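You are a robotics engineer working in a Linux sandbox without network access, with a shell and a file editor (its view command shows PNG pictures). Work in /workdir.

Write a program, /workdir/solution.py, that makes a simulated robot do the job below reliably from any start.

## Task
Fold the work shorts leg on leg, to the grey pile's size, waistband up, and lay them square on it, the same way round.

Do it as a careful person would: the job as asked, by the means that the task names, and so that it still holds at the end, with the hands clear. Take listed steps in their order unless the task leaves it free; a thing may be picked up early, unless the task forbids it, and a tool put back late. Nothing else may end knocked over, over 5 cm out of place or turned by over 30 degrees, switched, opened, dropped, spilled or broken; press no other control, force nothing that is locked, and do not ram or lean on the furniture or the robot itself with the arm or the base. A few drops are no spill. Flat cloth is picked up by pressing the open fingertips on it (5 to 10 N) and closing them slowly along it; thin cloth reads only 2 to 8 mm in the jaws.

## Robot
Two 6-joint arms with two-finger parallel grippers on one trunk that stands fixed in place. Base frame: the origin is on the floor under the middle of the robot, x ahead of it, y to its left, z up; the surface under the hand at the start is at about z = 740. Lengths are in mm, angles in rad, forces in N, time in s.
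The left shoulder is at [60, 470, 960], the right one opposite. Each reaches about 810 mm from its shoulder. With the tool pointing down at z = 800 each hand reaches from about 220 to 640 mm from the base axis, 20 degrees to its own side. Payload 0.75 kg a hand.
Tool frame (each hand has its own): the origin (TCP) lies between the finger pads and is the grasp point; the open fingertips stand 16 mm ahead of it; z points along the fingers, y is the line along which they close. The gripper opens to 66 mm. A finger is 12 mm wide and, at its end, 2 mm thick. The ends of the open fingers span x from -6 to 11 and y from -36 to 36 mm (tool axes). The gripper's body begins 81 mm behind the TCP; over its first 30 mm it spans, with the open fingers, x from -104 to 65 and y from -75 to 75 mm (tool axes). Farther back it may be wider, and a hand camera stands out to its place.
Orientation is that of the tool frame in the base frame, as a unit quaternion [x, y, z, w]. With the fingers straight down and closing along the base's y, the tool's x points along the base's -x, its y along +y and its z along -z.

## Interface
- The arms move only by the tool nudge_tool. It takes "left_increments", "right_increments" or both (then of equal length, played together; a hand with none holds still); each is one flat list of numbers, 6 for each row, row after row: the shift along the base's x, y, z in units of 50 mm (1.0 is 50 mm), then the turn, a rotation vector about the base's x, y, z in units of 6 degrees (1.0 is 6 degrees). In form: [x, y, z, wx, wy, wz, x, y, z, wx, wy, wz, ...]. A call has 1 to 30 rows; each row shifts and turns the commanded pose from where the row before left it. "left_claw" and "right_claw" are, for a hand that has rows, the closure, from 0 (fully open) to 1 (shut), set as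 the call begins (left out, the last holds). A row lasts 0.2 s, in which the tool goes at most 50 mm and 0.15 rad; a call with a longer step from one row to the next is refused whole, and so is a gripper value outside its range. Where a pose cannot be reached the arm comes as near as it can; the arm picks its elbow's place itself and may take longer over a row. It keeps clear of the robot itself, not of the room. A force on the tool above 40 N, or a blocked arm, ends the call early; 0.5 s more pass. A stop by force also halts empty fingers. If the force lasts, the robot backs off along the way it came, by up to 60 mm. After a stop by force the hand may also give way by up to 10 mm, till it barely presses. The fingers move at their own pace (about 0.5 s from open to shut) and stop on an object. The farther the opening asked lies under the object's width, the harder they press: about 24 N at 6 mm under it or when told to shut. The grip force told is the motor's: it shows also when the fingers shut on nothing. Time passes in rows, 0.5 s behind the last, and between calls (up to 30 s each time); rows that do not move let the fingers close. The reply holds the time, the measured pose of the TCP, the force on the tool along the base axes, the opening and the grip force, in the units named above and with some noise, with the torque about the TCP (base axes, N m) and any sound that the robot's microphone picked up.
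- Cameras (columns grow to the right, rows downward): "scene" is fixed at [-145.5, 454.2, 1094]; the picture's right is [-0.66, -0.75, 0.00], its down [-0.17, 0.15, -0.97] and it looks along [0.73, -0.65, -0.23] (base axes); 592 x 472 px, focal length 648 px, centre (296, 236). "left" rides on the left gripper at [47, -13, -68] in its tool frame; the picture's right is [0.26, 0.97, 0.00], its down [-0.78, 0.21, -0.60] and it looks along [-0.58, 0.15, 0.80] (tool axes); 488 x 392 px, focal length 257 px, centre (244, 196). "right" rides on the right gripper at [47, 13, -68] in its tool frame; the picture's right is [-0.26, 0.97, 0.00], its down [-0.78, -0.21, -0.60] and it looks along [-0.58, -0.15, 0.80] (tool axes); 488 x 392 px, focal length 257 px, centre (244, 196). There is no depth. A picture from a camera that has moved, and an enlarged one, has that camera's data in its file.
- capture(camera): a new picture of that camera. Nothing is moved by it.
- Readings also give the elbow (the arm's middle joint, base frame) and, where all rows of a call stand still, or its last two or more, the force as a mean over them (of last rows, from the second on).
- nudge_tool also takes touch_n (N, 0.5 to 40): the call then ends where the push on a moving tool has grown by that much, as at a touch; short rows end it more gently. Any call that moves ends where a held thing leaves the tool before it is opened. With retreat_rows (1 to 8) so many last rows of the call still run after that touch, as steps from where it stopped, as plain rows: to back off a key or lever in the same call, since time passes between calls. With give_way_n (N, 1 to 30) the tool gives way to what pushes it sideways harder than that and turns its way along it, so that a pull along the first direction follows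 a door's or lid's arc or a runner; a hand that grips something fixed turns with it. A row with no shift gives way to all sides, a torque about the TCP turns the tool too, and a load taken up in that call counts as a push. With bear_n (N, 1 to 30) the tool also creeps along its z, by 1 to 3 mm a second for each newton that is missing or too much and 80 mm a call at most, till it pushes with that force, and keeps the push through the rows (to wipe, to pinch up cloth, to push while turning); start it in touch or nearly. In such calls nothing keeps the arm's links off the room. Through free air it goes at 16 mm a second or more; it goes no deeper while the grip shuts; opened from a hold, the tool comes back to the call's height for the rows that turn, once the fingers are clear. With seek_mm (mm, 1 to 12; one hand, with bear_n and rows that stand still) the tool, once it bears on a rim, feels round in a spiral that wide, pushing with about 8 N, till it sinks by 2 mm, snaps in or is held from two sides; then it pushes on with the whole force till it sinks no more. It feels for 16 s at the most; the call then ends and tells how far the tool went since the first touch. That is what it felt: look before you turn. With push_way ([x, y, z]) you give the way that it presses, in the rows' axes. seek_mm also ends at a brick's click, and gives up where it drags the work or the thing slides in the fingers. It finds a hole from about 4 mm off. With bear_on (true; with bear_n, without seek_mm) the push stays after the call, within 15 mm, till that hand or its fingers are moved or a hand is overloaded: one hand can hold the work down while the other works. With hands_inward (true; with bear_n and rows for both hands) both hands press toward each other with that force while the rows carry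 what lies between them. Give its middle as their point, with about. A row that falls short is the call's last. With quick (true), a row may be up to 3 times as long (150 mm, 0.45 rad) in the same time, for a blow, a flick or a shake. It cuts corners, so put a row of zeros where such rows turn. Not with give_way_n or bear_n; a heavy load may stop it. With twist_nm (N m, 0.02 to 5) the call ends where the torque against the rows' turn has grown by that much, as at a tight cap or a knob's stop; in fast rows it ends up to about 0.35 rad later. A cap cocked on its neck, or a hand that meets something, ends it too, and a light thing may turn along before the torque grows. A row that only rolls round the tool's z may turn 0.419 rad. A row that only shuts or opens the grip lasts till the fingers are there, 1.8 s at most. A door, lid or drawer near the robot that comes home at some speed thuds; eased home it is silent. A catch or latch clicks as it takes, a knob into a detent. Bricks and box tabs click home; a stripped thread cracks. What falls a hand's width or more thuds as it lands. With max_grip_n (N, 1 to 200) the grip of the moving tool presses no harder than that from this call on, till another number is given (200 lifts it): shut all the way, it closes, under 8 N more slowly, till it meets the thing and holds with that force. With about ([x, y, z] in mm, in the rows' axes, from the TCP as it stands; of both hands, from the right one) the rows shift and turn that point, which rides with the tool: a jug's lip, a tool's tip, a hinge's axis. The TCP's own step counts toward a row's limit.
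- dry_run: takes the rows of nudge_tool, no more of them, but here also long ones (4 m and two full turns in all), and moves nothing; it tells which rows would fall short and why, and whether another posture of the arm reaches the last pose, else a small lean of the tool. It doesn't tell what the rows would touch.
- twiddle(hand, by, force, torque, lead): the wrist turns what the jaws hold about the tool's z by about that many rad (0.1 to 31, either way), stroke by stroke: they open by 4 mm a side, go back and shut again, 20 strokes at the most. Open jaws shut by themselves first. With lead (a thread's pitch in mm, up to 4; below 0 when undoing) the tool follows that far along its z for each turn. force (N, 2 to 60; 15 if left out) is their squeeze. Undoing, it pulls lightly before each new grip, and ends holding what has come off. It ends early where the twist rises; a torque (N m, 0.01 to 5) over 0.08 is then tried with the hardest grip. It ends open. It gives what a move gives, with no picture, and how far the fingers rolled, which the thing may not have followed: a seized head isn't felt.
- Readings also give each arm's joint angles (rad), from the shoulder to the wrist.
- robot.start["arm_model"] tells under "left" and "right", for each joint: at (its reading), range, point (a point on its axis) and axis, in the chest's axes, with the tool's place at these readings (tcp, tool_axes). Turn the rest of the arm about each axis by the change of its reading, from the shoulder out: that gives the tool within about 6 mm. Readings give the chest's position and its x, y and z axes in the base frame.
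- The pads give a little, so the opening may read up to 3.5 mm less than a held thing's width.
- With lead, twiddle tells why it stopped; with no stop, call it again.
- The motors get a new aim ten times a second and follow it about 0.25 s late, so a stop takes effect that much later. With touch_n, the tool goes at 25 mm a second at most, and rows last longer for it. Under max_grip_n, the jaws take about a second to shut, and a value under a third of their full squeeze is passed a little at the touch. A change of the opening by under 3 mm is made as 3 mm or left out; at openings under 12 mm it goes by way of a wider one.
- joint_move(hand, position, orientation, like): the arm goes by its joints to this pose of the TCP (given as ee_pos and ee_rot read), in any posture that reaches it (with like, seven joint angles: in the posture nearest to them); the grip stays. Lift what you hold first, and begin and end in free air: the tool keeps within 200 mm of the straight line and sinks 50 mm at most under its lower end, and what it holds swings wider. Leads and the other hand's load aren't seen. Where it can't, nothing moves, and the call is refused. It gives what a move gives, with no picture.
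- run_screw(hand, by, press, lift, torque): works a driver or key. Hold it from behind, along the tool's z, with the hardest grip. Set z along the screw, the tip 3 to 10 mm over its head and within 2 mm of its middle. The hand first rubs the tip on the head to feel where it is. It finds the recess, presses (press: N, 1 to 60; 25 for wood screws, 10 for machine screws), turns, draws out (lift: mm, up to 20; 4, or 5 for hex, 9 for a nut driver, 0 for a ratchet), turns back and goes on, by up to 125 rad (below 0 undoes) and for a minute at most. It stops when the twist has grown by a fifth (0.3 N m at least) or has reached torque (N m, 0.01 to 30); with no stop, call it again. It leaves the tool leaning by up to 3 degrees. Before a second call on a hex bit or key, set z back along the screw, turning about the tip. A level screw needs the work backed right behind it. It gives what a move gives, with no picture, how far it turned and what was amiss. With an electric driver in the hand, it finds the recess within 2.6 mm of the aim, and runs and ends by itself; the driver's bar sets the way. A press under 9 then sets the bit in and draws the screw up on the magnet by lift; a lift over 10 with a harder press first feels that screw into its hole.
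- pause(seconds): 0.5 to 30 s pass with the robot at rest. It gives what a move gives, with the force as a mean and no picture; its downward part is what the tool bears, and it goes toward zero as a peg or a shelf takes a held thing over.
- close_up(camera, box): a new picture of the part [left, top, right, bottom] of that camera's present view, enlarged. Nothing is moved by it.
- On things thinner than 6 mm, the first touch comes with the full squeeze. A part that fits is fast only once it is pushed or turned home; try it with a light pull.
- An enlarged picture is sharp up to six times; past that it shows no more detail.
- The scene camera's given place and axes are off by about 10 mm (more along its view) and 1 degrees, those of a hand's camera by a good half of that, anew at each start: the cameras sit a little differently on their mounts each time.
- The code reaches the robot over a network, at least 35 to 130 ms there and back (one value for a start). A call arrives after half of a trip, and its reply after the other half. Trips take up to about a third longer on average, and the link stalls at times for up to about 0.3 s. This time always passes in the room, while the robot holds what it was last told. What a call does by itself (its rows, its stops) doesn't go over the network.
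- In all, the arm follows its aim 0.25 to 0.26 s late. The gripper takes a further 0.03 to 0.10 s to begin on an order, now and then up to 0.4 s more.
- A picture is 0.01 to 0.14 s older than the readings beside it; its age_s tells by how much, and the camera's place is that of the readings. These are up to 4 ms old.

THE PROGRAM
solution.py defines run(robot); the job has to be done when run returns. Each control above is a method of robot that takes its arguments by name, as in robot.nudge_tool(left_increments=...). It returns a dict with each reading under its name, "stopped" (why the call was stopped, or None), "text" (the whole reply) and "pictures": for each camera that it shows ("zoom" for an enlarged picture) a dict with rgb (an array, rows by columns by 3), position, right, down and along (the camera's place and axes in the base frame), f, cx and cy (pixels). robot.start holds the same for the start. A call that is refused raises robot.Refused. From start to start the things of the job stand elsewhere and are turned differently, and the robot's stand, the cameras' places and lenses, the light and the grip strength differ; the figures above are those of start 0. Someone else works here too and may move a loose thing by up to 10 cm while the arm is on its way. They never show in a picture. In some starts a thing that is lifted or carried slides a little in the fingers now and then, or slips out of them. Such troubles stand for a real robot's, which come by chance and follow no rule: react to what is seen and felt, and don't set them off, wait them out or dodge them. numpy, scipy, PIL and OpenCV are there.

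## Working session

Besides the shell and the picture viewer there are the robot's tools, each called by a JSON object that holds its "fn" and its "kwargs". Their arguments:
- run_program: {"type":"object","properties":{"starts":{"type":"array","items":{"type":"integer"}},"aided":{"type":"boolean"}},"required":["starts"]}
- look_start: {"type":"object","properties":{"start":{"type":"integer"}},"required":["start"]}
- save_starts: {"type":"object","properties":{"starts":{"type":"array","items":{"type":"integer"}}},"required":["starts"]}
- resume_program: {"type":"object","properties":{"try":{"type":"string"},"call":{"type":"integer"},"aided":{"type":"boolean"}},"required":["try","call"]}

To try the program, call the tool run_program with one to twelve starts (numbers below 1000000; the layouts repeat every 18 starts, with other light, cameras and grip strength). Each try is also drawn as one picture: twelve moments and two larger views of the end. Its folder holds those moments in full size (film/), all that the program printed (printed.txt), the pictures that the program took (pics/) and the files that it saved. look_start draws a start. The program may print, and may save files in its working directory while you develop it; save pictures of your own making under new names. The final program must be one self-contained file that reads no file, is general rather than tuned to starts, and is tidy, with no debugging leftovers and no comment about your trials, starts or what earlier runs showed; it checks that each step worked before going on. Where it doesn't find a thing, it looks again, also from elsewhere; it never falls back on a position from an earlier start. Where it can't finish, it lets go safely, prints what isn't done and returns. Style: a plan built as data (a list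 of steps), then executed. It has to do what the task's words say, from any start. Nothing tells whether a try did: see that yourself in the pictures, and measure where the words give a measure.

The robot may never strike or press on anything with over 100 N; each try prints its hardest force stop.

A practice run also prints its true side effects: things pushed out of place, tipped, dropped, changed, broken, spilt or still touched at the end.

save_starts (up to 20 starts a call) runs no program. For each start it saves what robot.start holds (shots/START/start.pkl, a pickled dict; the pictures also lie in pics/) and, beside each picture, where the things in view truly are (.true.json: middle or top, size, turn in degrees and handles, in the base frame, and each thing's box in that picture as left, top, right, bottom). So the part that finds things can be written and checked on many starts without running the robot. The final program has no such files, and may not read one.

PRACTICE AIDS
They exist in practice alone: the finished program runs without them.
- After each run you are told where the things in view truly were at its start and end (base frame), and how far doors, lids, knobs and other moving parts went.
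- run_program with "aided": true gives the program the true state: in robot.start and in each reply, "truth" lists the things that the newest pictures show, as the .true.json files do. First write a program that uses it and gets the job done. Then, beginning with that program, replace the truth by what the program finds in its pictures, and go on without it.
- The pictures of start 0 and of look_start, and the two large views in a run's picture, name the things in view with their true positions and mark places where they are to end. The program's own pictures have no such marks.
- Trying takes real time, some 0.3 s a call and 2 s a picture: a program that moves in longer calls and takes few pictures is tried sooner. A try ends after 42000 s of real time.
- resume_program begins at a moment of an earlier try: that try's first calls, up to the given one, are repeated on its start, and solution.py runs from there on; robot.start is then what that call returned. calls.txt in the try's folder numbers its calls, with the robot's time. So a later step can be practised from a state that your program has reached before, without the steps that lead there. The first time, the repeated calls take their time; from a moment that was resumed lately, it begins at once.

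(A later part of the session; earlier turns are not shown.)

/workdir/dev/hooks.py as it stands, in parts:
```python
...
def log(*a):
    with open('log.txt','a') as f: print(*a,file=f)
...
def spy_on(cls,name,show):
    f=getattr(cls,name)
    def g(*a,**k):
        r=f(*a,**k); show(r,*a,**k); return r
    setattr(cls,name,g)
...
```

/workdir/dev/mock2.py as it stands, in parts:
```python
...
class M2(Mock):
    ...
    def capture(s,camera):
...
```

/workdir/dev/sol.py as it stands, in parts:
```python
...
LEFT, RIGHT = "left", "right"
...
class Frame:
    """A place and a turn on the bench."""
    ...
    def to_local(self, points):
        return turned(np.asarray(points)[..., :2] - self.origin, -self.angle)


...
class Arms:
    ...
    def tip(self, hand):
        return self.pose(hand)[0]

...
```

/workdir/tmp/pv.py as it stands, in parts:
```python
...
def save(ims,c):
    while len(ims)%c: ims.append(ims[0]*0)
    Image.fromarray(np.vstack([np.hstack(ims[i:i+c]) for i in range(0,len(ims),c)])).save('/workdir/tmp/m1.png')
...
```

```bash
cd /workdir; ls runs/057_start234 runs/057_start234/film; ls runs/057_start234/pics | tail -8; for d in runs/057_*; do echo $d: $(cat $d/printed.txt); done; cat tmp/pv.py
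```

```text
runs/057_start234:
calls.txt
film
film.png
pics
printed.txt
solution.py

runs/057_start234/film:
00_0s.png
01_17s.png
02_42s.png
03_62s.png
04_78s.png
05_97s.png
06_127s.png
07_150s.png
08_179s.png
09_214s.png
10_273s.png
11_319s.png
197_left.json
197_left.png
200_left.json
200_left.png
213_left.json
213_left.png
223_left.json
223_left.png
runs/057_start234:
runs/057_start235:
runs/057_start236:
runs/057_start237:
runs/057_start238:
runs/057_start239:
runs/057_start240:
runs/057_start241:
runs/057_start242:
runs/057_start243:
runs/057_start244:
runs/057_start245:
"""pv.py cols rundir:n[:z] ... : calibrated top views in the true pile frame (or BOX=base), with truth overlays"""
import sys,json,glob,os; sys.path.insert(0,'/workdir/dev'); sys.path.insert(0,'/workdir/tmp')
from sol import *
from PIL import Image
def load(f):
    p={k:(np.array(v) if isinstance(v,list) else v) for k,v in json.load(open(f[:-4]+'.json')).items()}
    p['rgb']=np.array(Image.open(f).convert('RGB')); return p
def caps(d):
    C=[json.loads(l) for l in open(d+'/caps.jsonl')]; F=[f for f in sorted(glob.glob(d+'/pics/*.png')) if not os.path.basename(f).startswith('000')]
    F=F[-len(C):]
    for c,f in zip(C,F): c['file']=f; assert c['cam'] in f,(c['cam'],f)
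    return C
def T(c,name): return sorted([t for t in c.get('truth') or [] if t['name']==name],key=lambda t:-t['centre'][2])
def pileframe(c):
    P=T(c,'folded shorts'); return Frame(*P[0]['centre'][:2],P[0]['yaw']+90) if P else None
def top(c,F,z,box=(-200,200,-220,220),s=1.0):
    v=View(c['cam'],load(c['file']),c); e=np.array(c['errors'][c['cam']])
    U,V=np.meshgrid(np.arange(0,489,8.),np.arange(0,393,8.)); px=np.c_[U.ravel(),V.ravel()]
    L=F.to_local(v.on_plane(px,z,e)); ok=np.abs(L).max(1)<900
    to=lambda L:np.c_[(box[3]-np.atleast_2d(L)[:,1])/s,(box[1]-np.atleast_2d(L)[:,0])/s]
    H=cv2.findHomography(px[ok]-.5,to(L[ok]))[0]
    im=cv2.warpPerspective(v.rgb,H,(int((box[3]-box[2])/s),int((box[1]-box[0])/s)),flags=cv2.INTER_CUBIC)
    im=np.clip(im*(150/np.percentile(im,80)),0,255).astype('u1')
    for t,col in zip(T(c,'folded shorts'),((255,255,0),(255,128,0))):
        f=Frame(*t['centre'][:2],t['yaw']+90); cv2.polylines(im,[np.rint(to(F.to_local(f.to_base([(139,158.5),(-139,158.5),(-139,-158.5),(139,-158.5)])))).astype('i4')],True,col,1)
    for t in T(c,'work shorts'):
        for p,col in [(p,(255,0,255)) for p in t['corners']]+[(p,(255,0,0)) for p in t['own_corners']]+[(t['neck'],(0,255,255))]:
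            cv2.circle(im,tuple(int(x) for x in to(F.to_local(p))[0]),3,col,-1)
    cv2.putText(im,c['file'][5:].replace('/pics',''),(5,12),0,.4,(255,255,255))
    return im
def save(ims,c):
    while len(ims)%c: ims.append(ims[0]*0)
    Image.fromarray(np.vstack([np.hstack(ims[i:i+c]) for i in range(0,len(ims),c)])).save('/workdir/tmp/m1.png')
if __name__=='__main__':
    ims=[]
    for a in sys.argv[2:]:
        d,n,*z=a.split(':'); c=[c for c in caps('runs/'+d) if c['n']==int(n)][0]
        ims.append(top(c,pileframe(c),float(z[0]) if z else 785,s=0.85))
    save(ims,int(sys.argv[1]))
```

View /workdir/runs/057_start238/film.png

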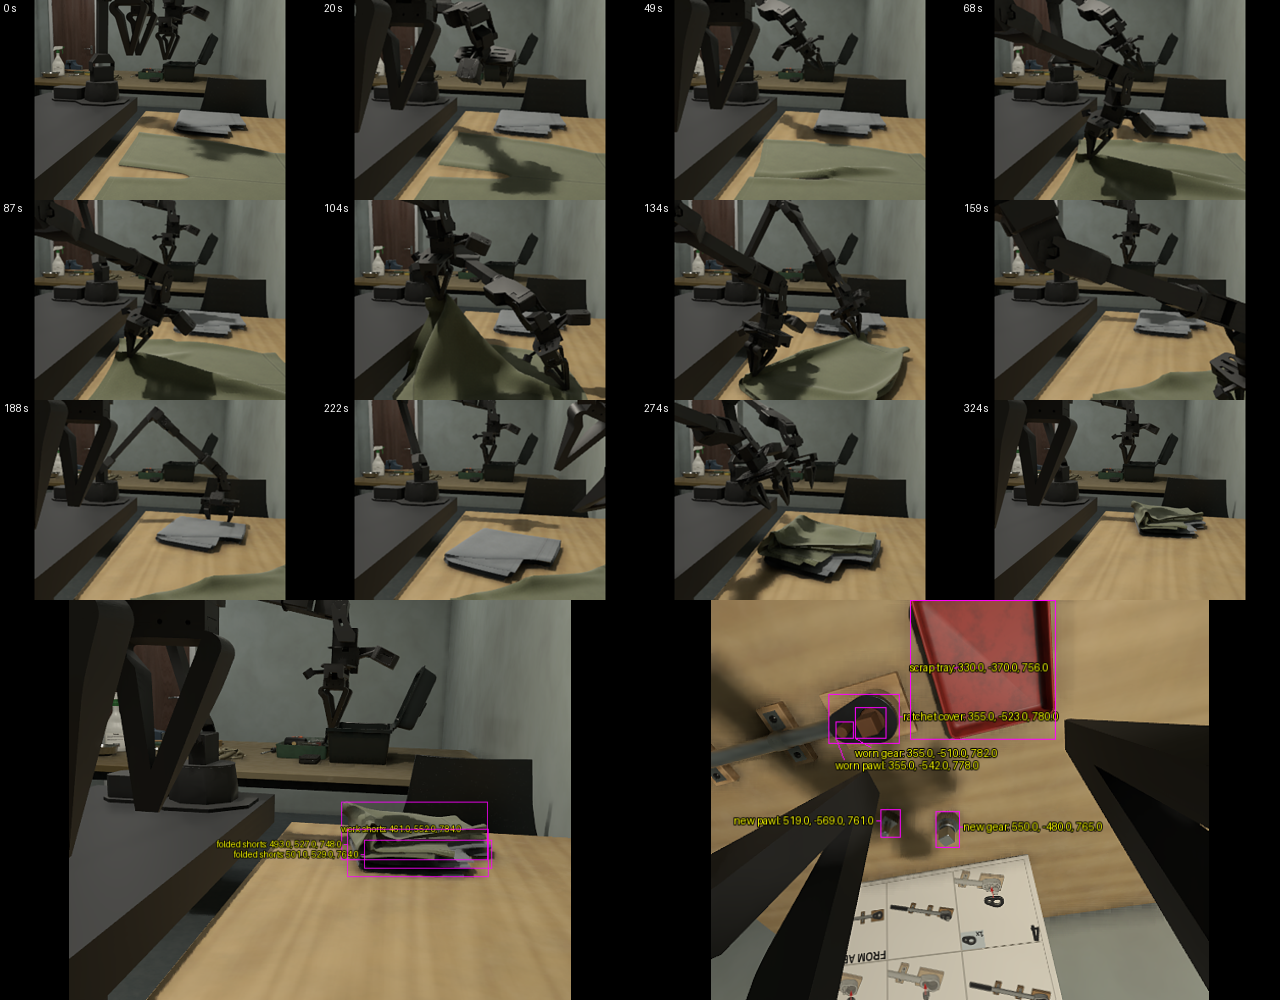

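```bash
cd /workdir; cat > tmp/un057.txt <<'E'
234 394 509 783 | 484 355 522 388 541 462 540 456 | 523 647 794 | 405 490 -82 | 407 490 -92
235 376 503 786 | 481 347 524 411 527 480 534 473 | 488 660 791 | 393 484 -74 | 393 475 -87
236 415 505 783 | 485 334 545 378 578 505 576 487 | 520 673 793 | 440 487 -74 | 434 474 -89
237 346 564 782 | 426 395 459 417 499 520 498 523 | 474 714 781 | 365 540 -82 | 353 539 -94
238 461 552 784 | 512 373 550 396 630 541 629 545 | 581 730 778 | 501 529 -79 | 501 531 -90
239 391 566 783 | 517 415 539 462 540 559 541 547 | 480 730 797 | 404 538 -74 | 402 530 -87
240 352 632 783 | 415 457 464 500 499 580 503 576 | 495 770 787 | 372 607 -86 | 335 609 -88
241 407 455 782 | 507 292 544 344 567 438 562 441 | 509 621 785 | 426 437 -73 | 415 436 -84
242 353 522 783 | 444 365 493 406 511 487 510 501 | 468 680 776 | 378 491 -77 | 341 487 -87
243 367 488 782 | 475 334 509 389 523 473 524 457 | 476 643 794 | 383 463 -73 | 382 453 -88
244 358 525 783 | 426 350 476 400 519 497 510 474 | 491 665 802 | 368 497 -81 | 370 495 -94
245 349 531 782 | 430 356 470 414 514 529 510 493 | 469 683 796 | 364 507 -77 | 0 0 0
E
cat > tmp/un.py <<'E'
import sys; sys.path.insert(0,'/workdir/dev')
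from sol import *
for l in open(sys.argv[1]):
    a,c,n,p,h=[np.array(x.split(),float) for x in l.split('|')]
    P=Frame(p[0],p[1],p[2]+90)
    f=lambda q:'(%4.0f %4.0f)'%tuple(P.to_local(q[:2]))
    print(int(a[0]),'mid',f(a[1:]),'corners',*[f(q) for q in c.reshape(4,2)],'neck',f(n),n[2],'pile',(p-h).tolist())
E
python3 tmp/un.py tmp/un057.txt
```

```text
234 mid (  -8   20) corners (  59 -145) ( 102 -117) ( 131  -47) ( 129  -52) neck ( 139  139) 794.0 pile [-2.0, 0.0, 10.0]
235 mid ( -11   23) corners (  47 -156) ( 106 -106) ( 128  -41) ( 133  -49) neck ( 140  143) 791.0 pile [0.0, 9.0, 13.0]
236 mid ( -19   24) corners (   1 -159) (  71 -134) ( 138  -21) ( 131  -37) neck ( 128  157) 793.0 pile [6.0, 13.0, 15.0]
237 mid ( -15   26) corners (  40 -152) (  76 -135) ( 130  -38) ( 129  -35) neck ( 132  157) 781.0 pile [12.0, 1.0, 12.0]
238 mid ( -35   30) corners ( -19 -155) (  23 -140) ( 129  -13) ( 129   -9) neck ( 117  182) 778.0 pile [0.0, -2.0, 11.0]
239 mid (  -5   30) corners (  75 -149) ( 109 -110) ( 137  -17) ( 134  -29) neck ( 126  164) 797.0 pile [2.0, 8.0, 13.0]
240 mid ( -18   26) corners (  32 -153) (  84 -113) ( 125  -36) ( 129  -40) neck ( 134  154) 787.0 pile [37.0, -2.0, 2.0]
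241 mid ( -13   23) corners (  35 -162) (  86 -123) ( 135  -40) ( 131  -36) neck ( 133  152) 785.0 pile [11.0, 1.0, 11.0]
242 mid ( -17   36) corners (  36 -138) (  93 -109) ( 129  -34) ( 131  -20) neck ( 130  164) 776.0 pile [37.0, 4.0, 10.0]
243 mid (  -8   29) corners (  50 -150) (  99 -108) ( 137  -31) ( 133  -47) neck ( 142  145) 794.0 pile [1.0, 10.0, 15.0]
244 mid (  -5   29) corners (  34 -154) (  91 -113) ( 149  -24) ( 137  -45) neck ( 148  147) 802.0 pile [-2.0, 2.0, 13.0]
245 mid (  -9   27) corners (  30 -162) (  82 -114) ( 151  -12) ( 139  -46) neck ( 142  148) 796.0 pile [364.0, 507.0, -77.0]
```

```bash
cd /workdir; cat runs/057_start238/pics/$(ls runs/057_start238/pics | grep json | tail -1); echo; tail -32 runs/057_start238/calls.txt | cut -c1-150; python3 - <<'E'
import glob,numpy as np,cv2
from PIL import Image
ims=[]
for d in sorted(glob.glob('runs/057_*')):
    f=sorted(glob.glob(d+'/pics/*_left.png'))[-1]
    im=np.array(Image.open(f).convert('RGB')).astype(float); im=np.clip(im*150/np.percentile(im,80),0,255).astype('u1')
    cv2.putText(im,d[-3:],(5,15),0,.5,(255,255,255)); ims.append(im)
Image.fromarray(np.vstack([np.hstack(ims[i:i+4]) for i in range(0,12,4)])).save('tmp/m1.png')
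E
```

```text
{"position": [298.7, 501.9, 1086.1], "right": [-0.7804, -0.4737, -0.4083], "down": [-0.4369, 0.8801, -0.186], "along": [0.4474, 0.0332, -0.8937], "f": 257.4, "cx": 244.0, "cy": 196.0, "age_s": 0.109}
172 268.4 s nudge_tool
173 270.3 s nudge_tool
174 273.3 s nudge_tool
175 274.5 s nudge_tool
176 276.5 s joint_move
177 278.9 s joint_move
178 278.9 s capture
179 280.8 s joint_move
180 280.8 s capture
181 283.0 s joint_move
182 284.0 s nudge_tool
183 285.1 s nudge_tool
184 285.9 s nudge_tool
185 288.2 s nudge_tool
186 294.6 s nudge_tool
187 295.9 s nudge_tool
188 297.3 s nudge_tool
189 299.0 s nudge_tool
190 301.6 s joint_move
191 301.6 s capture
192 304.0 s joint_move
193 304.9 s nudge_tool
194 305.9 s nudge_tool
195 308.2 s nudge_tool
196 314.6 s nudge_tool
197 316.0 s nudge_tool
198 317.7 s nudge_tool
199 320.1 s joint_move
200 320.2 s capture
201 321.5 s nudge_tool
202 323.4 s joint_move
203 324.1 s joint_move
```

View /workdir/tmp/m1.png

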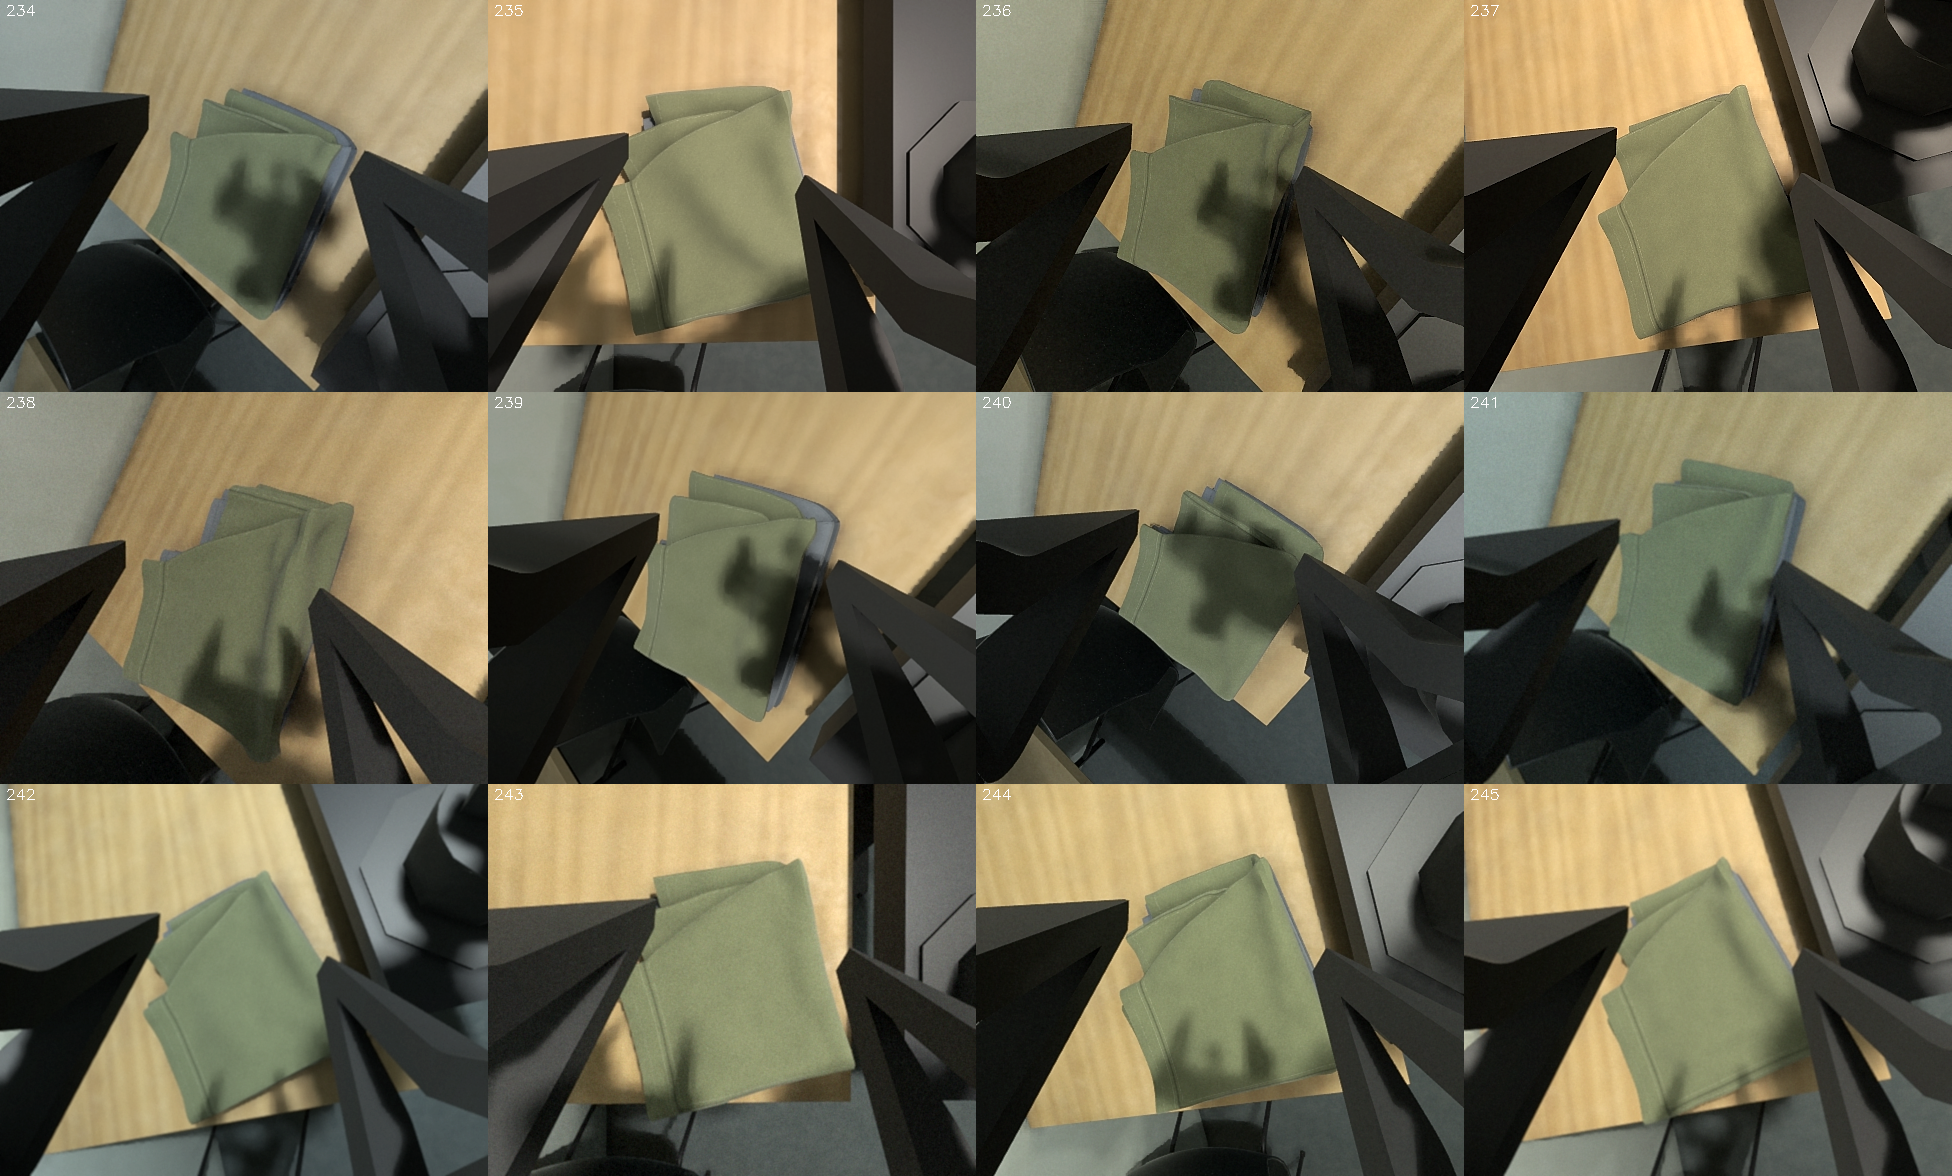

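```bash
cd /workdir; ls runs/057_start238/pics | grep png | tr '\n' ' '; python3 - <<'E'
import glob,numpy as np,cv2,os
from PIL import Image
ims=[]
F=sorted(glob.glob('runs/057_start238/pics/*.png'))[-16:]
for f in F:
    im=np.array(Image.open(f).convert('RGB')).astype(float); im=np.clip(im*150/np.percentile(im,80),0,255).astype('u1')
    cv2.putText(im,os.path.basename(f),(5,15),0,.5,(255,255,255)); ims.append(im)
Image.fromarray(np.vstack([np.hstack(ims[i:i+4]) for i in range(0,16,4)])).save('tmp/m1.png')
E
sed -n 130,176p runs/057_start238/calls.txt | tr '\n' ';'
```

```text
000_left.png 000_right.png 000_scene.png 003_right.png 006_right.png 008_right.png 010_right.png 013_right.png 016_left.png 019_left.png 021_left.png 023_left.png 026_left.png 028_left.png 031_left.png 033_left.png 042_left.png 070_left.png 075_left.png 116_right.png 118_right.png 120_right.png 134_right.png 137_left.png 139_left.png 142_left.png 154_left.png 157_left.png 168_left.png 172_right.png 175_right.png 211_left.png 213_left.png 225_left.png 235_left.png 130 199.3 s capture;131 200.3 s nudge_tool;132 201.3 s nudge_tool;133 203.6 s nudge_tool;134 210.0 s nudge_tool;135 211.3 s nudge_tool;136 212.7 s nudge_tool;137 214.1 s nudge_tool;138 215.8 s nudge_tool;139 217.6 s joint_move;140 217.6 s capture;141 219.5 s joint_move;142 221.7 s joint_move;143 221.8 s capture;144 223.8 s joint_move;145 225.9 s joint_move;146 226.0 s capture;147 227.0 s nudge_tool;148 227.9 s nudge_tool;149 228.8 s nudge_tool;150 229.5 s nudge_tool;151 230.3 s nudge_tool;152 233.4 s nudge_tool;153 234.8 s nudge_tool;154 239.4 s nudge_tool;155 240.2 s nudge_tool;156 241.4 s nudge_tool;157 242.6 s nudge_tool;158 243.7 s nudge_tool;159 245.0 s nudge_tool;160 246.2 s nudge_tool;161 249.2 s nudge_tool;162 250.5 s nudge_tool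;163 251.7 s nudge_tool;164 254.9 s nudge_tool;165 255.7 s nudge_tool;166 256.5 s nudge_tool;167 257.2 s nudge_tool;168 258.0 s nudge_tool;169 259.8 s nudge_tool;170 265.7 s nudge_tool;171 267.7 s nudge_tool;172 268.4 s nudge_tool;173 270.3 s nudge_tool;174 273.3 s nudge_tool;175 274.5 s nudge_tool;176 276.5 s joint_move;
```

View /workdir/tmp/m1.png

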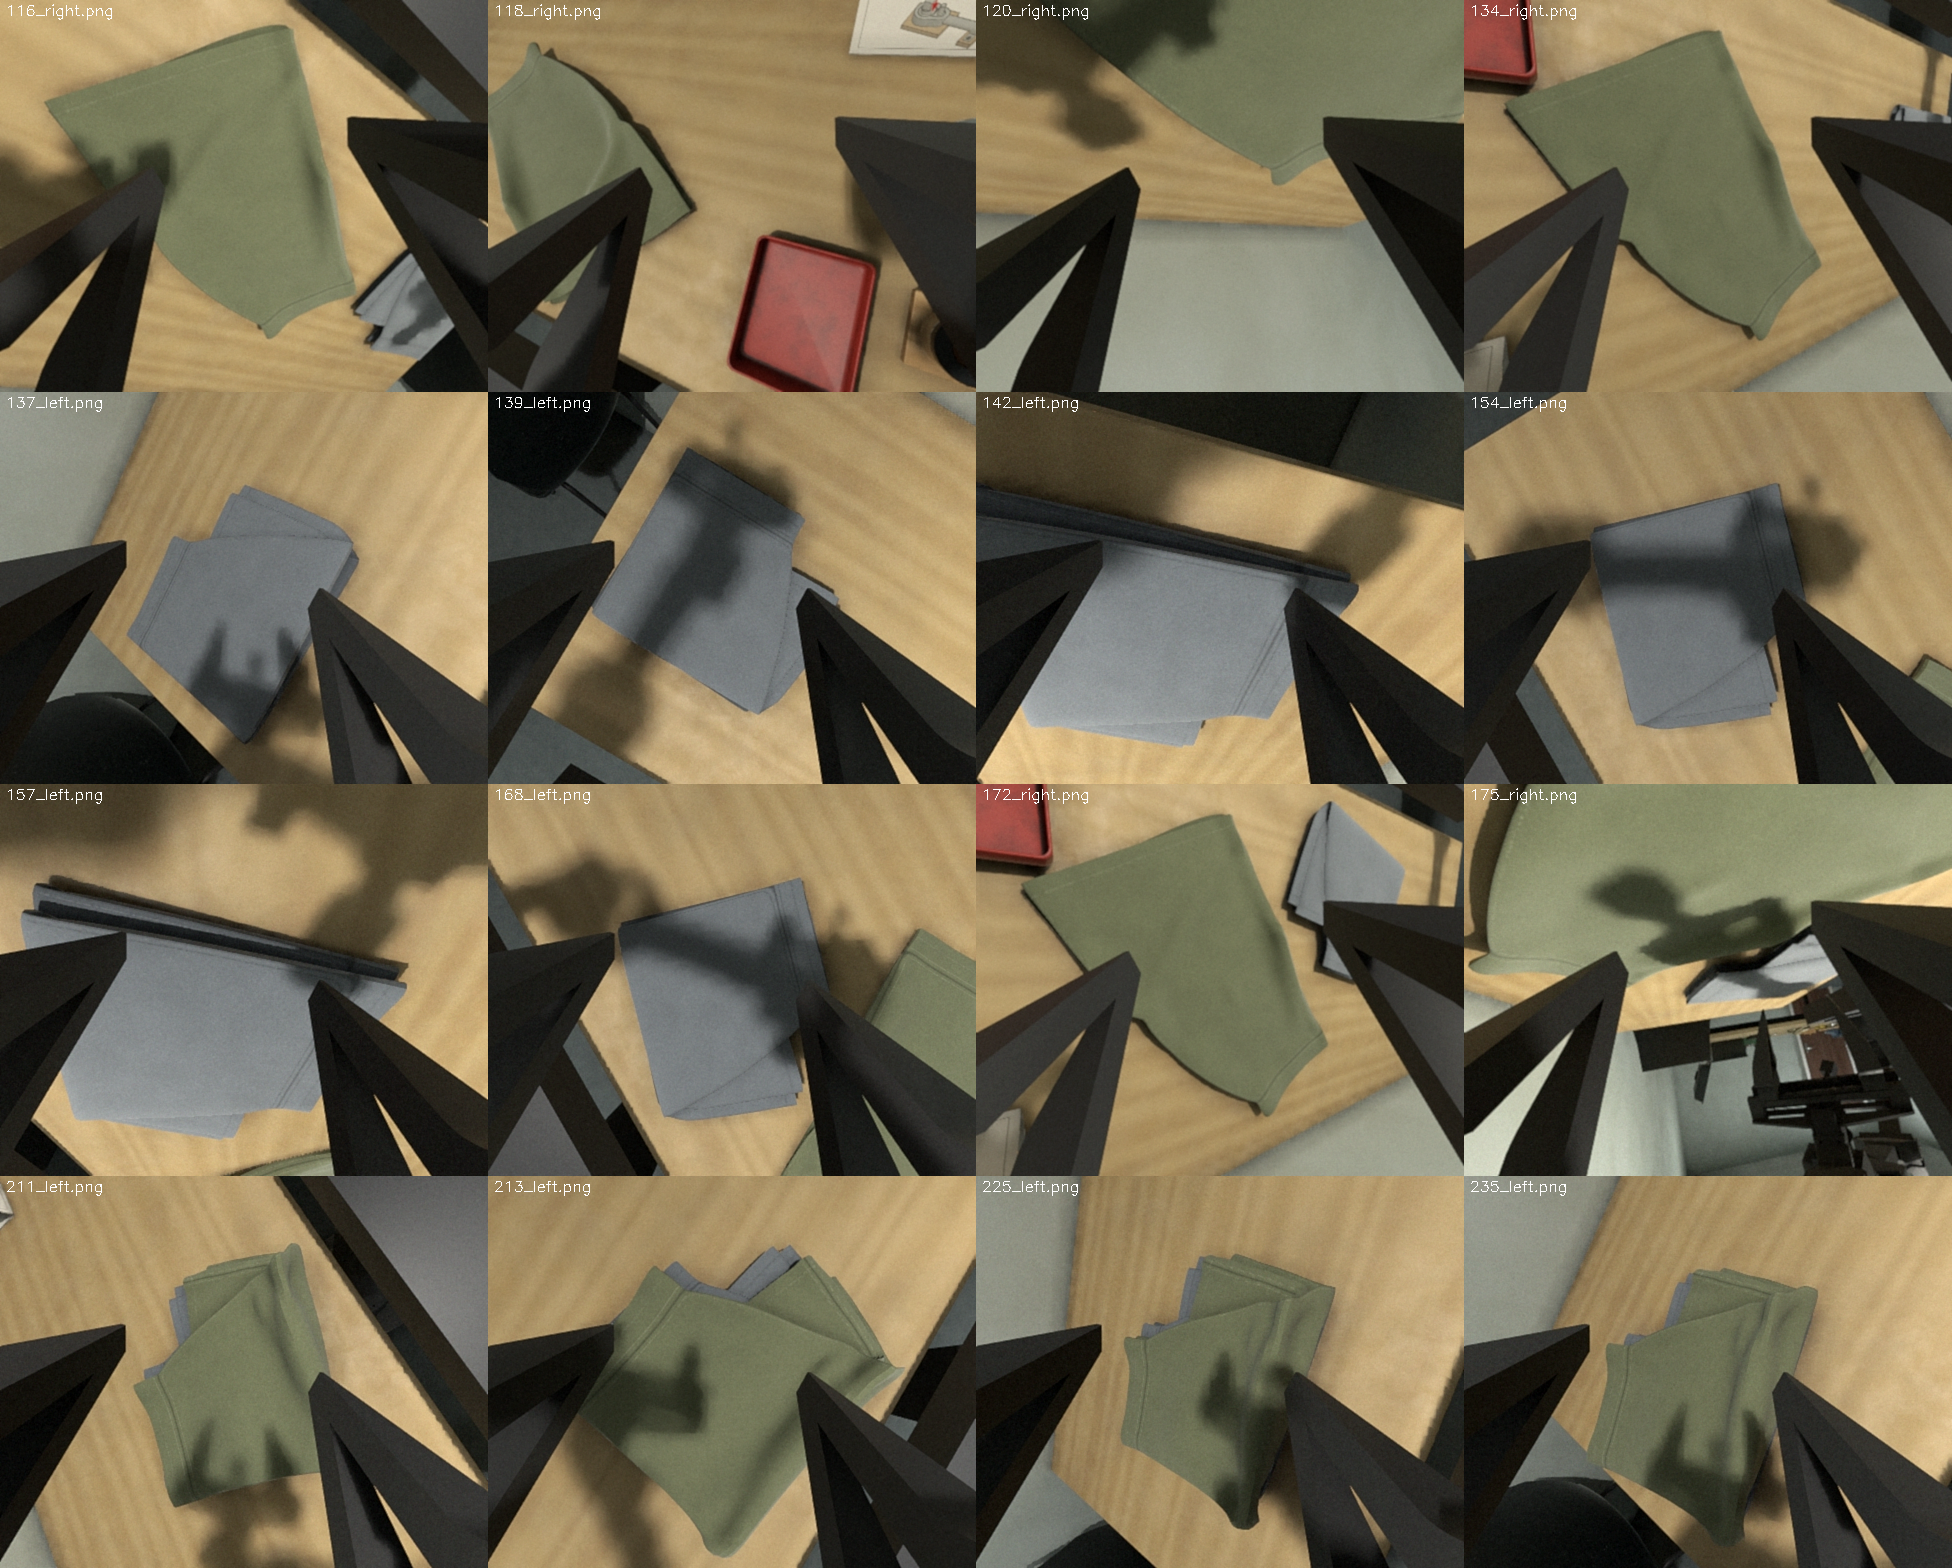

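```bash
cd /workdir; cat dev/hooks.py; cat tmp/e_full.py; cat tmp/mk.sh; cat tmp/x7.py; ls tmp/e_*.py; for d in runs/057_*; do python3 - $d <<'E'
import sys
L=[l.split() for l in open(sys.argv[1]+'/calls.txt') if l[0].isdigit()]
t=[float(l[1]) for l in L]; n=[l[3] for l in L]
# longest run of nudges after 200 s
best=(0,0)
i=0
while i<len(L):
    j=i
    while j<len(L) and n[j]=='nudge_tool': j+=1
    if t[i]>190 and j-i>best[1]-best[0]: best=(i,j)
    i=j+1
print(sys.argv[1][-3:],' '.join('%.1f'%(t[k]-t[k-1]) for k in range(*best)))
E
done
```

```text
# ======== development hooks (not part of the final program)
import json, pickle, traceback
np.set_printoptions(precision=1, suppress=True, linewidth=200)
def log(*a):
    with open('log.txt','a') as f: print(*a,file=f)
Frame.__repr__=lambda s:'(%.0f,%.0f,%.1f)'%(*s.origin,s.angle)
LAYOUT={0:(378.1,176.9),1:(335.6,108.5),2:(335.4,109.5),3:(318.1,154.3),4:(423.7,249.8),5:(311.9,165.7),6:(387.7,316.0),7:(332.1,120.1),8:(330.4,123.2),9:(335.5,109.3),10:(326.3,134.6),11:(367.8,198.1),12:(328.8,127.9),13:(328.6,128.8),14:(327.8,129.8),15:(323.9,140.3),16:(273.6,91.3),17:(434.5,233.2)}
ZS={1:1007.5,2:1044.9,9:1016.3,12:1046.6,13:992.1,14:1009.7}
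VARIANTS={}; STOP=None; RESUME=None; CUR={}
def level(A,h,r):
    y=A.pose(h)[1].apply([0,1,0]); ax=np.cross(y,[0,0,1])
    return 'roll=%.1f M=%.2f'%(np.degrees(y[2]),np.dot(r[h+'_moment'],ax))
class Spy:
    def __init__(s,r): s.r=r; s.start=r.start; s.Refused=r.Refused; s.n=0; s.truth={}
    def call(s,name,**a):
        s.n+=1; r=getattr(s.r,name)(**a)
        for t in r.get('truth') or []: s.truth[t['name']+('L' if t['name']=='folded shorts' and t['centre'][2]<755 else '')]=t
        if name=='capture':
            with open('caps.jsonl','a') as f: f.write(json.dumps({'n':s.n,'cam':a['camera'],'step':CUR.get('step'),'errors':CUR['job'].arms.errors,**{k:v for k,v in {**CUR['job'].arms.reply,**r}.items() if k not in('pictures','text')}},default=lambda o:np.array(o).tolist())+'\n')
        if name in('nudge_tool','joint_move'):
            A=CUR['job'].arms; old=A.reply; A.reply=r; hs=[h for h in HANDS if h+'_increments' in a or a.get('hand')==h]
            tag=','.join('%s=%s'%(k,v) for k,v in a.items() if k in('bear_n','max_grip_n',hs[0]+'_claw'))
            log('#%d t=%.0f %s %s'%(s.n,r['time'],name[0],tag),*['%s %s F=%s w=%s g=%s'%(h[0],A.tip(h),np.array(r[h+'_wrist_force']).round(),r[h+'_width'],r[h+'_gripper_force']) for h in hs],*([level(A,h,r) for h in hs] if 'bear_n' in a or CUR.get('lv') else []),r['stopped'] or '',*['SHORT '+l[:200] for l in r['text'].split('\n') if 'out of reach' in l]); A.reply=old
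        return r
    def __getattr__(s,name): return lambda **a:s.call(name,**a)
def tell(tag=''):
    T=CUR['spy'].truth; t=T.get('work shorts')
    if t and tag!='low': log('   TRUTH',tag,np.array(t['own_corners']).astype(int).tolist(),'neck',t['neck'],'top',t['top_z'],'open',t['lies_open'],'piles',[(*T[k]['centre'][:2],T[k]['yaw']+90) for k in('folded shorts','folded shortsL') if k in T])
    if t and 'folded shorts' in T and tag in('END','the shorts') and CUR['step'] not in('lay_leg_on_leg',):
        F=Frame(*T['folded shorts']['centre'][:2],T['folded shorts']['yaw']+90); f=lambda p:np.rint(F.to_local(np.array(p))).astype(int).tolist()
        log('   INPILE',tag,'corners',f(t['corners']),'own',f(t['own_corners']),'neck',f(t['neck']),'top',t['top_z'])
def spy_on(cls,name,show):
    f=getattr(cls,name)
    def g(*a,**k):
        r=f(*a,**k); show(r,*a,**k); return r
    setattr(cls,name,g)
spy_on(Arms,'locate',lambda r,s,h,sh,g,**k:(log('   LOCATED',sh.colour,r[0],'guess',g),tell()))
spy_on(Shape,'fit',lambda r,s,p,*a:CUR.get('step')!='survey' and log('   fit',s.colour,len(p),r[0],round(r[1],2)))
spy_on(Arms,'settle',lambda r,s,st,*a:log('   settled',*['%s want %s err %s %s'%(h[0],p[0],s.tip(h)-p[0],np.degrees((s.pose(h)[1]*p[1].inv()).as_rotvec())) for h,p in st.items()]))
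spy_on(Job,'find_waistband',lambda r,s:(log('   NECK',r),tell()))
def held(r,s,*a):
    s.arms.robot.capture(camera='scene'); tell(a[1])
    if CUR['step']=='lay_on_pile': s.arms.snap(LEFT)
    if CUR['step']=='lay_leg_on_leg': probe(s,'hang')
def probe(job,tag):
    A=job.arms; A.snap(LEFT); t=CUR['spy'].truth.get('work shorts'); l,r=A.tip(LEFT),A.tip(RIGHT); a=bearing(l-r)
    f=lambda p,o:[int(x) for x in (*turned((np.array(p)-o)[:2],-a),p[2]-o[2])]
    if t: log('   PROBE %-8s'%tag,'waist',*[f(p,l) for p in t['own_corners'][2:]],'neck',f(t['neck'],l),'hem',*[f(p,r) for p in t['own_corners'][:2]],'span',int(np.linalg.norm(l-r)),'w',A.width(LEFT),A.width(RIGHT))
def halved(r,s):
    t=CUR['spy'].truth.get('work shorts')
    if t: log('   HALVED',s.shorts,np.rint(s.shorts.to_local(np.array(t['own_corners']))).astype(int).tolist(),'neck',s.shorts.to_local(t['neck']).round(),'top',t['top_z'])
spy_on(Job,'lay_leg_on_leg',halved); spy_on(Job,'make_room',halved)
spy_on(Job,'check_hold',held)
spy_on(Job,'parking_place',lambda r,s:log('   PLACE',r,round(level_distance(r.at(215,-243),SHOULDER[RIGHT]))))
spy_on(Job,'pinch_fold_line',lambda r,s:log('   GRIPS',s.grips,s.skews))
spy_on(Arms,'lower',lambda r,s,st,*a,**k:log('   lowered',r))
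spy_on(Arms,'unpinch',lambda r,s,*a:log('   UNPINCH'))
spy_on(Arms,'pick_up',lambda r,s,*a:log('   PICKED',[s.width(h) for h in a[0]]))
_ep=edge_place
def edge_place(*a):
    r=_ep(*a); log('   EDGE',a[2:],r); return r
_ed=Arms.edges
def _edges(s,h,sh): CUR['edges']=_ed(s,h,sh); return CUR['edges']
Arms.edges=_edges
def seen(r,s,h,sh,f):
    p,n=CUR['edges']; c=np.linalg.norm(p-s.tip(h)[:2],axis=1)<250
    log('   SIGHT',CUR['step'],r,c.sum(),*([round(sh.match(f,p[c],n[c],g)[1].mean(),2) for g in (22,12)] if c.any() else []))
spy_on(Arms,'still_there',seen)
_lo=Arms.locate
def _locate(s,*a,**k): CUR['loc']=_lo(s,*a,**k); return CUR['loc']
Arms.locate=_locate
spy_on(Job,'inspect_stack',lambda r,s:log('   SEAT',s.seat,'extent',np.percentile(s.pile.to_local(CUR['loc'][1][0]),[1,99],axis=0).round().tolist(),'overhang',np.percentile((abs(s.pile.to_local(CUR['loc'][1][0]))-PILE_HALF_SIZE).max(1),97).round()))
spy_on(Job,'lay_on_pile',lambda r,s:(s.arms.robot.capture(camera='scene'),tell('END')))
spy_on(Job,'push',lambda r,s,fr,of:log('   PUSH',fr[0],fr[-1],of.round()))
spy_on(Job,'survey',lambda r,s:log('   CAL',s.shorts,s.arms.errors,s.arms.tints))
spy_on(Job,'find_pile',lambda r,s:log('   BERTH',s.pile,s.berth))
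def run(robot):
    spy=Spy(robot); job=Job(spy); CUR.update(spy=spy,job=job); first=0
    p=robot.start['left_ee_pos']; k=min(LAYOUT,key=lambda i:abs(np.array(LAYOUT[i])-p[:2]).sum()+abs(ZS.get(i,p[2])-p[2]))
    if RESUME:
        import base64; first,k,st,(job.arms.errors,job.arms.tints)=pickle.loads(base64.b64decode(RESUME))
        job.__dict__.update({a:Frame(*b[1:]) if isinstance(b,tuple) and b[0]=='F' else b for a,b in st.items()})
        if first>11: job.top=FOLDED_SHORTS
        job.skews=job.skews or {}; job.grips=job.grips or {}
    globals().update(VARIANTS.get(k,{})); log('START',k,VARIANTS.get(k))
    for i,(name,step) in list(enumerate(PLAN))[first:]:
        CUR['step']=step.__name__; log('STEP',i,step.__name__,'after call',spy.n)
        pickle.dump((i,k,{a:('F',*b.origin,b.angle) if isinstance(b,Frame) else b for a,b in job.__dict__.items() if a not in('arms','top')},(job.arms.errors,job.arms.tints)),open('state%d.pkl'%i,'wb'))
        try: getattr(job,step.__name__)()
        except (Unfinished,robot.Refused) as e: log('FAIL',e); print('FAIL',name,e); break
        except Exception: log('CRASH',traceback.format_exc()); print('CRASH',name); break
        if step.__name__==STOP:
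            if STOP=='lay_on_pile':
                A=job.arms; A.robot.capture(camera='scene')
                for pts in ([(139,-160),(-139,-160),(0,-190),(60,-160),(139,0),(-139,0)],[(139,160),(-139,160),(0,190),(139,0),(-139,0),(139,-40)]): A.aim(LEFT,job.pile.to_base(pts)); A.snap(LEFT)
                tell('END')
            return
    CUR['step']='withdraw'; job.withdraw(); spy.capture(camera='scene'); tell('END'); log('HOME',job.home,job.pile)
def corners(self):
    t=CUR['spy'].truth['work shorts']; return np.rint(self.shorts.to_local(np.array(t['own_corners'][:2]))).astype(int).tolist()
spy_on(Job,'outer_edge',lambda r,s,h:log('   CYC',h,'edge %.1f'%r,'w',s.arms.width(RIGHT),corners(s)))
spy_on(Job,'slide_leg',lambda r,s,h,y,d,*a,**k:log('   CYC slid',h,85 if d[1]<0 and h==LEFT else round(y),round(d[1]),r and round(r)))
VARIANTS={k:dict(BIAS=HEM_BIAS) for k in range(18)}
#!/bin/sh
cd /workdir; cat dev/sol.py dev/hooks.py $1 > solution.py
import sys,re,ast; sys.path.insert(0,'/workdir/tmp')
src=open('/workdir/tmp/x5.py').read().split('R=np.array(rows)')[0].replace("    print(d,np.round(rows[-1]))","    D.append(d)"); D=[]
exec(src); out=[]
for d,row in zip(D,rows):
    L=open('runs/'+d+'/log.txt').read(); S=L[L.index('STEP 9'):L.index('STEP 10')]; S2=L[L.index('STEP 10'):L.index('STEP 11')]
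    if row[3]>70 or abs(row[1]+160)>35: continue
    g=re.search(r"GRIPS \{'left': (\S+), 'right': np.float64\((\S+)\)\} \{'right': np.float64\((\S+)\),",S); plan=float(g[1])-float(g[2])
    sp=lambda t:np.linalg.norm(t['l']-t['r'])
    l9=[l for l in S.split('\n') if l.startswith('#')]; l10=[l for l in S2.split('\n')]
    k=[i for i,l in enumerate(l10) if 'TRUTH the shorts' in l][0]; both=[l for l in l10[:k] if l.startswith('#') and len(tips(l))==2]
    t={}; j=[i for i,l in enumerate(l10) if 'claw=0.7' in l][0]
    for l in l10[:j]: t.update(tips(l) if l.startswith('#') else {})
    out.append([row[0],row[1],row[2],row[11],plan,float(g[3]),plan-sp(tips(l9[-1])),plan-sp(tips(both[0])),plan-sp(tips(both[3])),plan-sp(tips(both[-1])),plan-sp(t)])
R=np.array(out); print('neck hem foldc ten plan skew s_pick s_up s_arrive s_settled s_end')
for i in np.argsort(R[:,3]): print(R[i])
np.set_printoptions(precision=2); print(np.corrcoef(R.T)[:4])
tmp/e_full.py
tmp/e_probe.py
tmp/e_retry.py
tmp/e_tug.py
tmp/e_tug2.py
234 1.0 1.1 3.2 1.4 4.3 0.8 1.3 1.4 1.2 0.8 1.3 3.1 1.3 0.9 3.8 1.0 1.8 6.1 1.6 0.8 1.7 3.0 1.4
235 1.0 1.2 3.1 1.4 3.4 0.7 0.8 1.2 1.6 0.8 0.7 3.2 0.7 0.8 3.9 0.8 1.8 6.0 1.5 0.8 2.0 3.0 1.4
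236 1.1 1.1 0.8 0.9 0.9 0.8 3.3 1.4 3.1 0.9 0.8 1.3 1.2 1.4 0.8 3.3 1.4 0.8 3.9 0.9 0.9 0.8 0.9 1.8 6.1 1.9 1.0 5.8 3.1 1.3
237 1.1 1.1 0.8 3.2 1.4 3.2 0.9 0.8 1.7 1.2 0.9 0.8 3.3 0.9 0.8 4.0 1.0 0.8 2.0 6.3 1.6 0.8 6.3 3.0 1.2
238 1.0 0.9 0.9 0.7 0.8 3.1 1.4 4.6 0.8 1.2 1.2 1.1 1.3 1.2 3.0 1.3 1.2 3.2 0.8 0.8 0.7 0.8 1.8 5.9 2.0 0.7 1.9 3.0 1.2
239 1.2 1.0 0.8 0.8 3.2 1.4 5.1 0.8 1.3 1.2 1.2 1.3 1.3 3.3 1.3 1.3 3.6 0.8 0.9 1.8 6.0 1.6 0.8 5.8 3.0 1.2
240 1.1 1.0 3.2 1.3 4.4 0.7 0.8 1.5 1.1 1.4 0.8 3.0 0.8 1.2 3.8 0.8 0.7 1.8 6.0 1.7 0.8 1.3 3.0 1.2
241 1.1 1.2 0.8 0.9 0.8 0.9 3.2 1.5 4.5 0.8 1.4 1.2 1.3 0.8 0.9 3.3 0.9 0.8 4.1 0.8 1.9 6.1 1.9 0.9 5.8 3.1 1.2
242 1.1 1.1 0.8 0.9 0.8 3.2 1.4 3.2 0.9 0.8 1.2 1.3 1.4 0.8 3.3 0.8 0.8 4.0 1.0 1.9 5.8 1.9 0.8 5.8 3.0 1.4
243 1.2 1.2 1.0 3.2 1.5 3.4 1.4 0.8 1.2 1.3 0.9 0.8 3.2 0.8 0.9 3.8 1.1 1.8 6.4 1.6 0.8 1.3 3.0 1.3
244 0.9 1.2 0.8 0.8 0.7 0.9 3.2 1.4 3.4 0.8 0.7 1.2 1.2 1.2 0.8 3.1 0.7 0.8 4.0 0.9 0.8 1.8 6.2 1.7 0.8 6.7 2.9 1.4
245 1.0 1.0 3.2 1.4 4.4 0.8 1.3 1.4 1.2 0.8 0.8 3.2 0.9 0.8 3.8 1.0 1.9 6.1 1.5 0.9 5.8 3.0 1.2
```

```bash
cd /workdir; cat tmp/e_full.py > tmp/e_lay.py; cat >> tmp/e_lay.py <<'E'
def stage(r,s,*a,**k):
    if CUR['step']=='lay_on_pile':
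        s.robot.capture(camera='scene'); T=CUR['spy'].truth; t=T.get('work shorts'); P=CUR['job'].pile
        f=lambda p:np.rint(np.c_[P.to_local(np.array(p)),np.array(p)[:,2]]).astype(int).tolist()
        log('   STAGE own',f(t['own_corners']),'neck',f([t['neck']]),'tips',f([s.tip(LEFT),s.tip(RIGHT)]))
spy_on(Arms,'play',stage)
E
tmp/mk.sh tmp/e_lay.py
```

```text
(no output)
```

{"fn": "run_program", "kwargs": {"starts": [238,256,274], "aided": true}}

```text
start 238: the program ran to its end; ended at 309 s after 212 calls; force stops 0; side effects: none; picture: runs/058_start238/film.png
truly, at the start (base frame, mm): work shorts middle [473.0, 50.0, 743.0], its own corners (two of the hem, then the upper outer ends) [[235.0, -267.0, 746.0], [235.0, 367.0, 746.0], [715.0, 248.0, 747.0], [714.0, -145.0, 750.0]], the middle of its top edge [715.0, 50.0, 743.0], 100% lying open; scrap tray middle [330.0, -370.0, 756.0], turned -90.0 degrees; folded shorts middle [501.0, 531.0, 764.0], turned -90.0 degrees; folded shorts middle [495.0, 536.0, 748.0], turned -92.0 degrees
truly, at the end (base frame, mm): work shorts middle [476.0, 535.0, 784.0], its own corners (two of the hem, then the upper outer ends) [[529.0, 358.0, 772.0], [589.0, 393.0, 785.0], [632.0, 502.0, 776.0], [636.0, 506.0, 794.0]], the middle of its top edge [603.0, 694.0, 776.0], 31% lying open; worn gear middle [355.0, -510.0, 782.0], turned -90.0 degrees; ratchet cover middle [355.0, -523.0, 780.0], turned -90.0 degrees; scrap tray middle [330.0, -370.0, 756.0], turned -90.0 degrees; worn pawl middle [355.0, -542.0, 778.0], turned -90.0 degrees; folded shorts middle [502.0, 520.0, 764.0], turned -79.0 degrees; folded shorts middle [495.0, 519.0, 748.0], turned -79.0 degrees; new gear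 middle [550.0, -480.0, 765.0], turned -70.0 degrees; new pawl middle [519.0, -569.0, 761.0], turned -55.0 degrees

start 256: the program ran to its end; ended at 319 s after 221 calls; force stops 0; side effects: none; picture: runs/058_start256/film.png
truly, at the start (base frame, mm): work shorts middle [473.0, 50.0, 743.0], its own corners (two of the hem, then the upper outer ends) [[235.0, -267.0, 746.0], [235.0, 367.0, 746.0], [715.0, 248.0, 747.0], [714.0, -145.0, 750.0]], the middle of its top edge [715.0, 50.0, 743.0], 100% lying open; scrap tray middle [330.0, -370.0, 756.0], turned -90.0 degrees; folded shorts middle [501.0, 531.0, 764.0], turned -90.0 degrees
truly, at the end (base frame, mm): work shorts middle [480.0, 554.0, 783.0], its own corners (two of the hem, then the upper outer ends) [[487.0, 364.0, 764.0], [589.0, 401.0, 782.0], [615.0, 498.0, 773.0], [633.0, 497.0, 786.0]], the middle of its top edge [629.0, 687.0, 773.0], 33% lying open; worn gear middle [355.0, -510.0, 782.0], turned -90.0 degrees; scrap tray middle [330.0, -370.0, 756.0], turned -90.0 degrees; ratchet cover middle [355.0, -523.0, 780.0], turned -90.0 degrees; worn pawl middle [355.0, -542.0, 778.0], turned -90.0 degrees; folded shorts middle [499.0, 535.0, 764.0], turned -88.0 degrees; folded shorts middle [489.0, 533.0, 748.0], turned -88.0 degrees; new gear middle [550.0, -480.0, 765.0], turned -70.0 degrees; new pawl middle [519.0, -569.0, 761.0], turned -55.0 degrees

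start 274: the program ran to its end; ended at 337 s after 220 calls; force stops 0; side effects: none; picture: runs/058_start274/film.png
truly, at the start (base frame, mm): work shorts middle [473.0, 50.0, 743.0], its own corners (two of the hem, then the upper outer ends) [[235.0, -267.0, 746.0], [235.0, 367.0, 746.0], [715.0, 248.0, 747.0], [714.0, -145.0, 750.0]], the middle of its top edge [715.0, 50.0, 743.0], 100% lying open; scrap tray middle [330.0, -370.0, 756.0], turned -90.0 degrees
truly, at the end (base frame, mm): work shorts middle [478.0, 555.0, 782.0], its own corners (two of the hem, then the upper outer ends) [[560.0, 386.0, 778.0], [585.0, 407.0, 786.0], [626.0, 514.0, 774.0], [631.0, 515.0, 791.0]], the middle of its top edge [604.0, 707.0, 780.0], 31% lying open; worn gear middle [355.0, -510.0, 782.0], turned -90.0 degrees; ratchet cover middle [355.0, -523.0, 780.0], turned -90.0 degrees; scrap tray middle [330.0, -370.0, 756.0], turned -90.0 degrees; worn pawl middle [355.0, -542.0, 778.0], turned -90.0 degrees; folded shorts middle [496.0, 537.0, 748.0], turned -82.0 degrees; new gear middle [550.0, -480.0, 765.0], turned -70.0 degrees; new pawl middle [519.0, -569.0, 761.0], turned -55.0 degrees
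```

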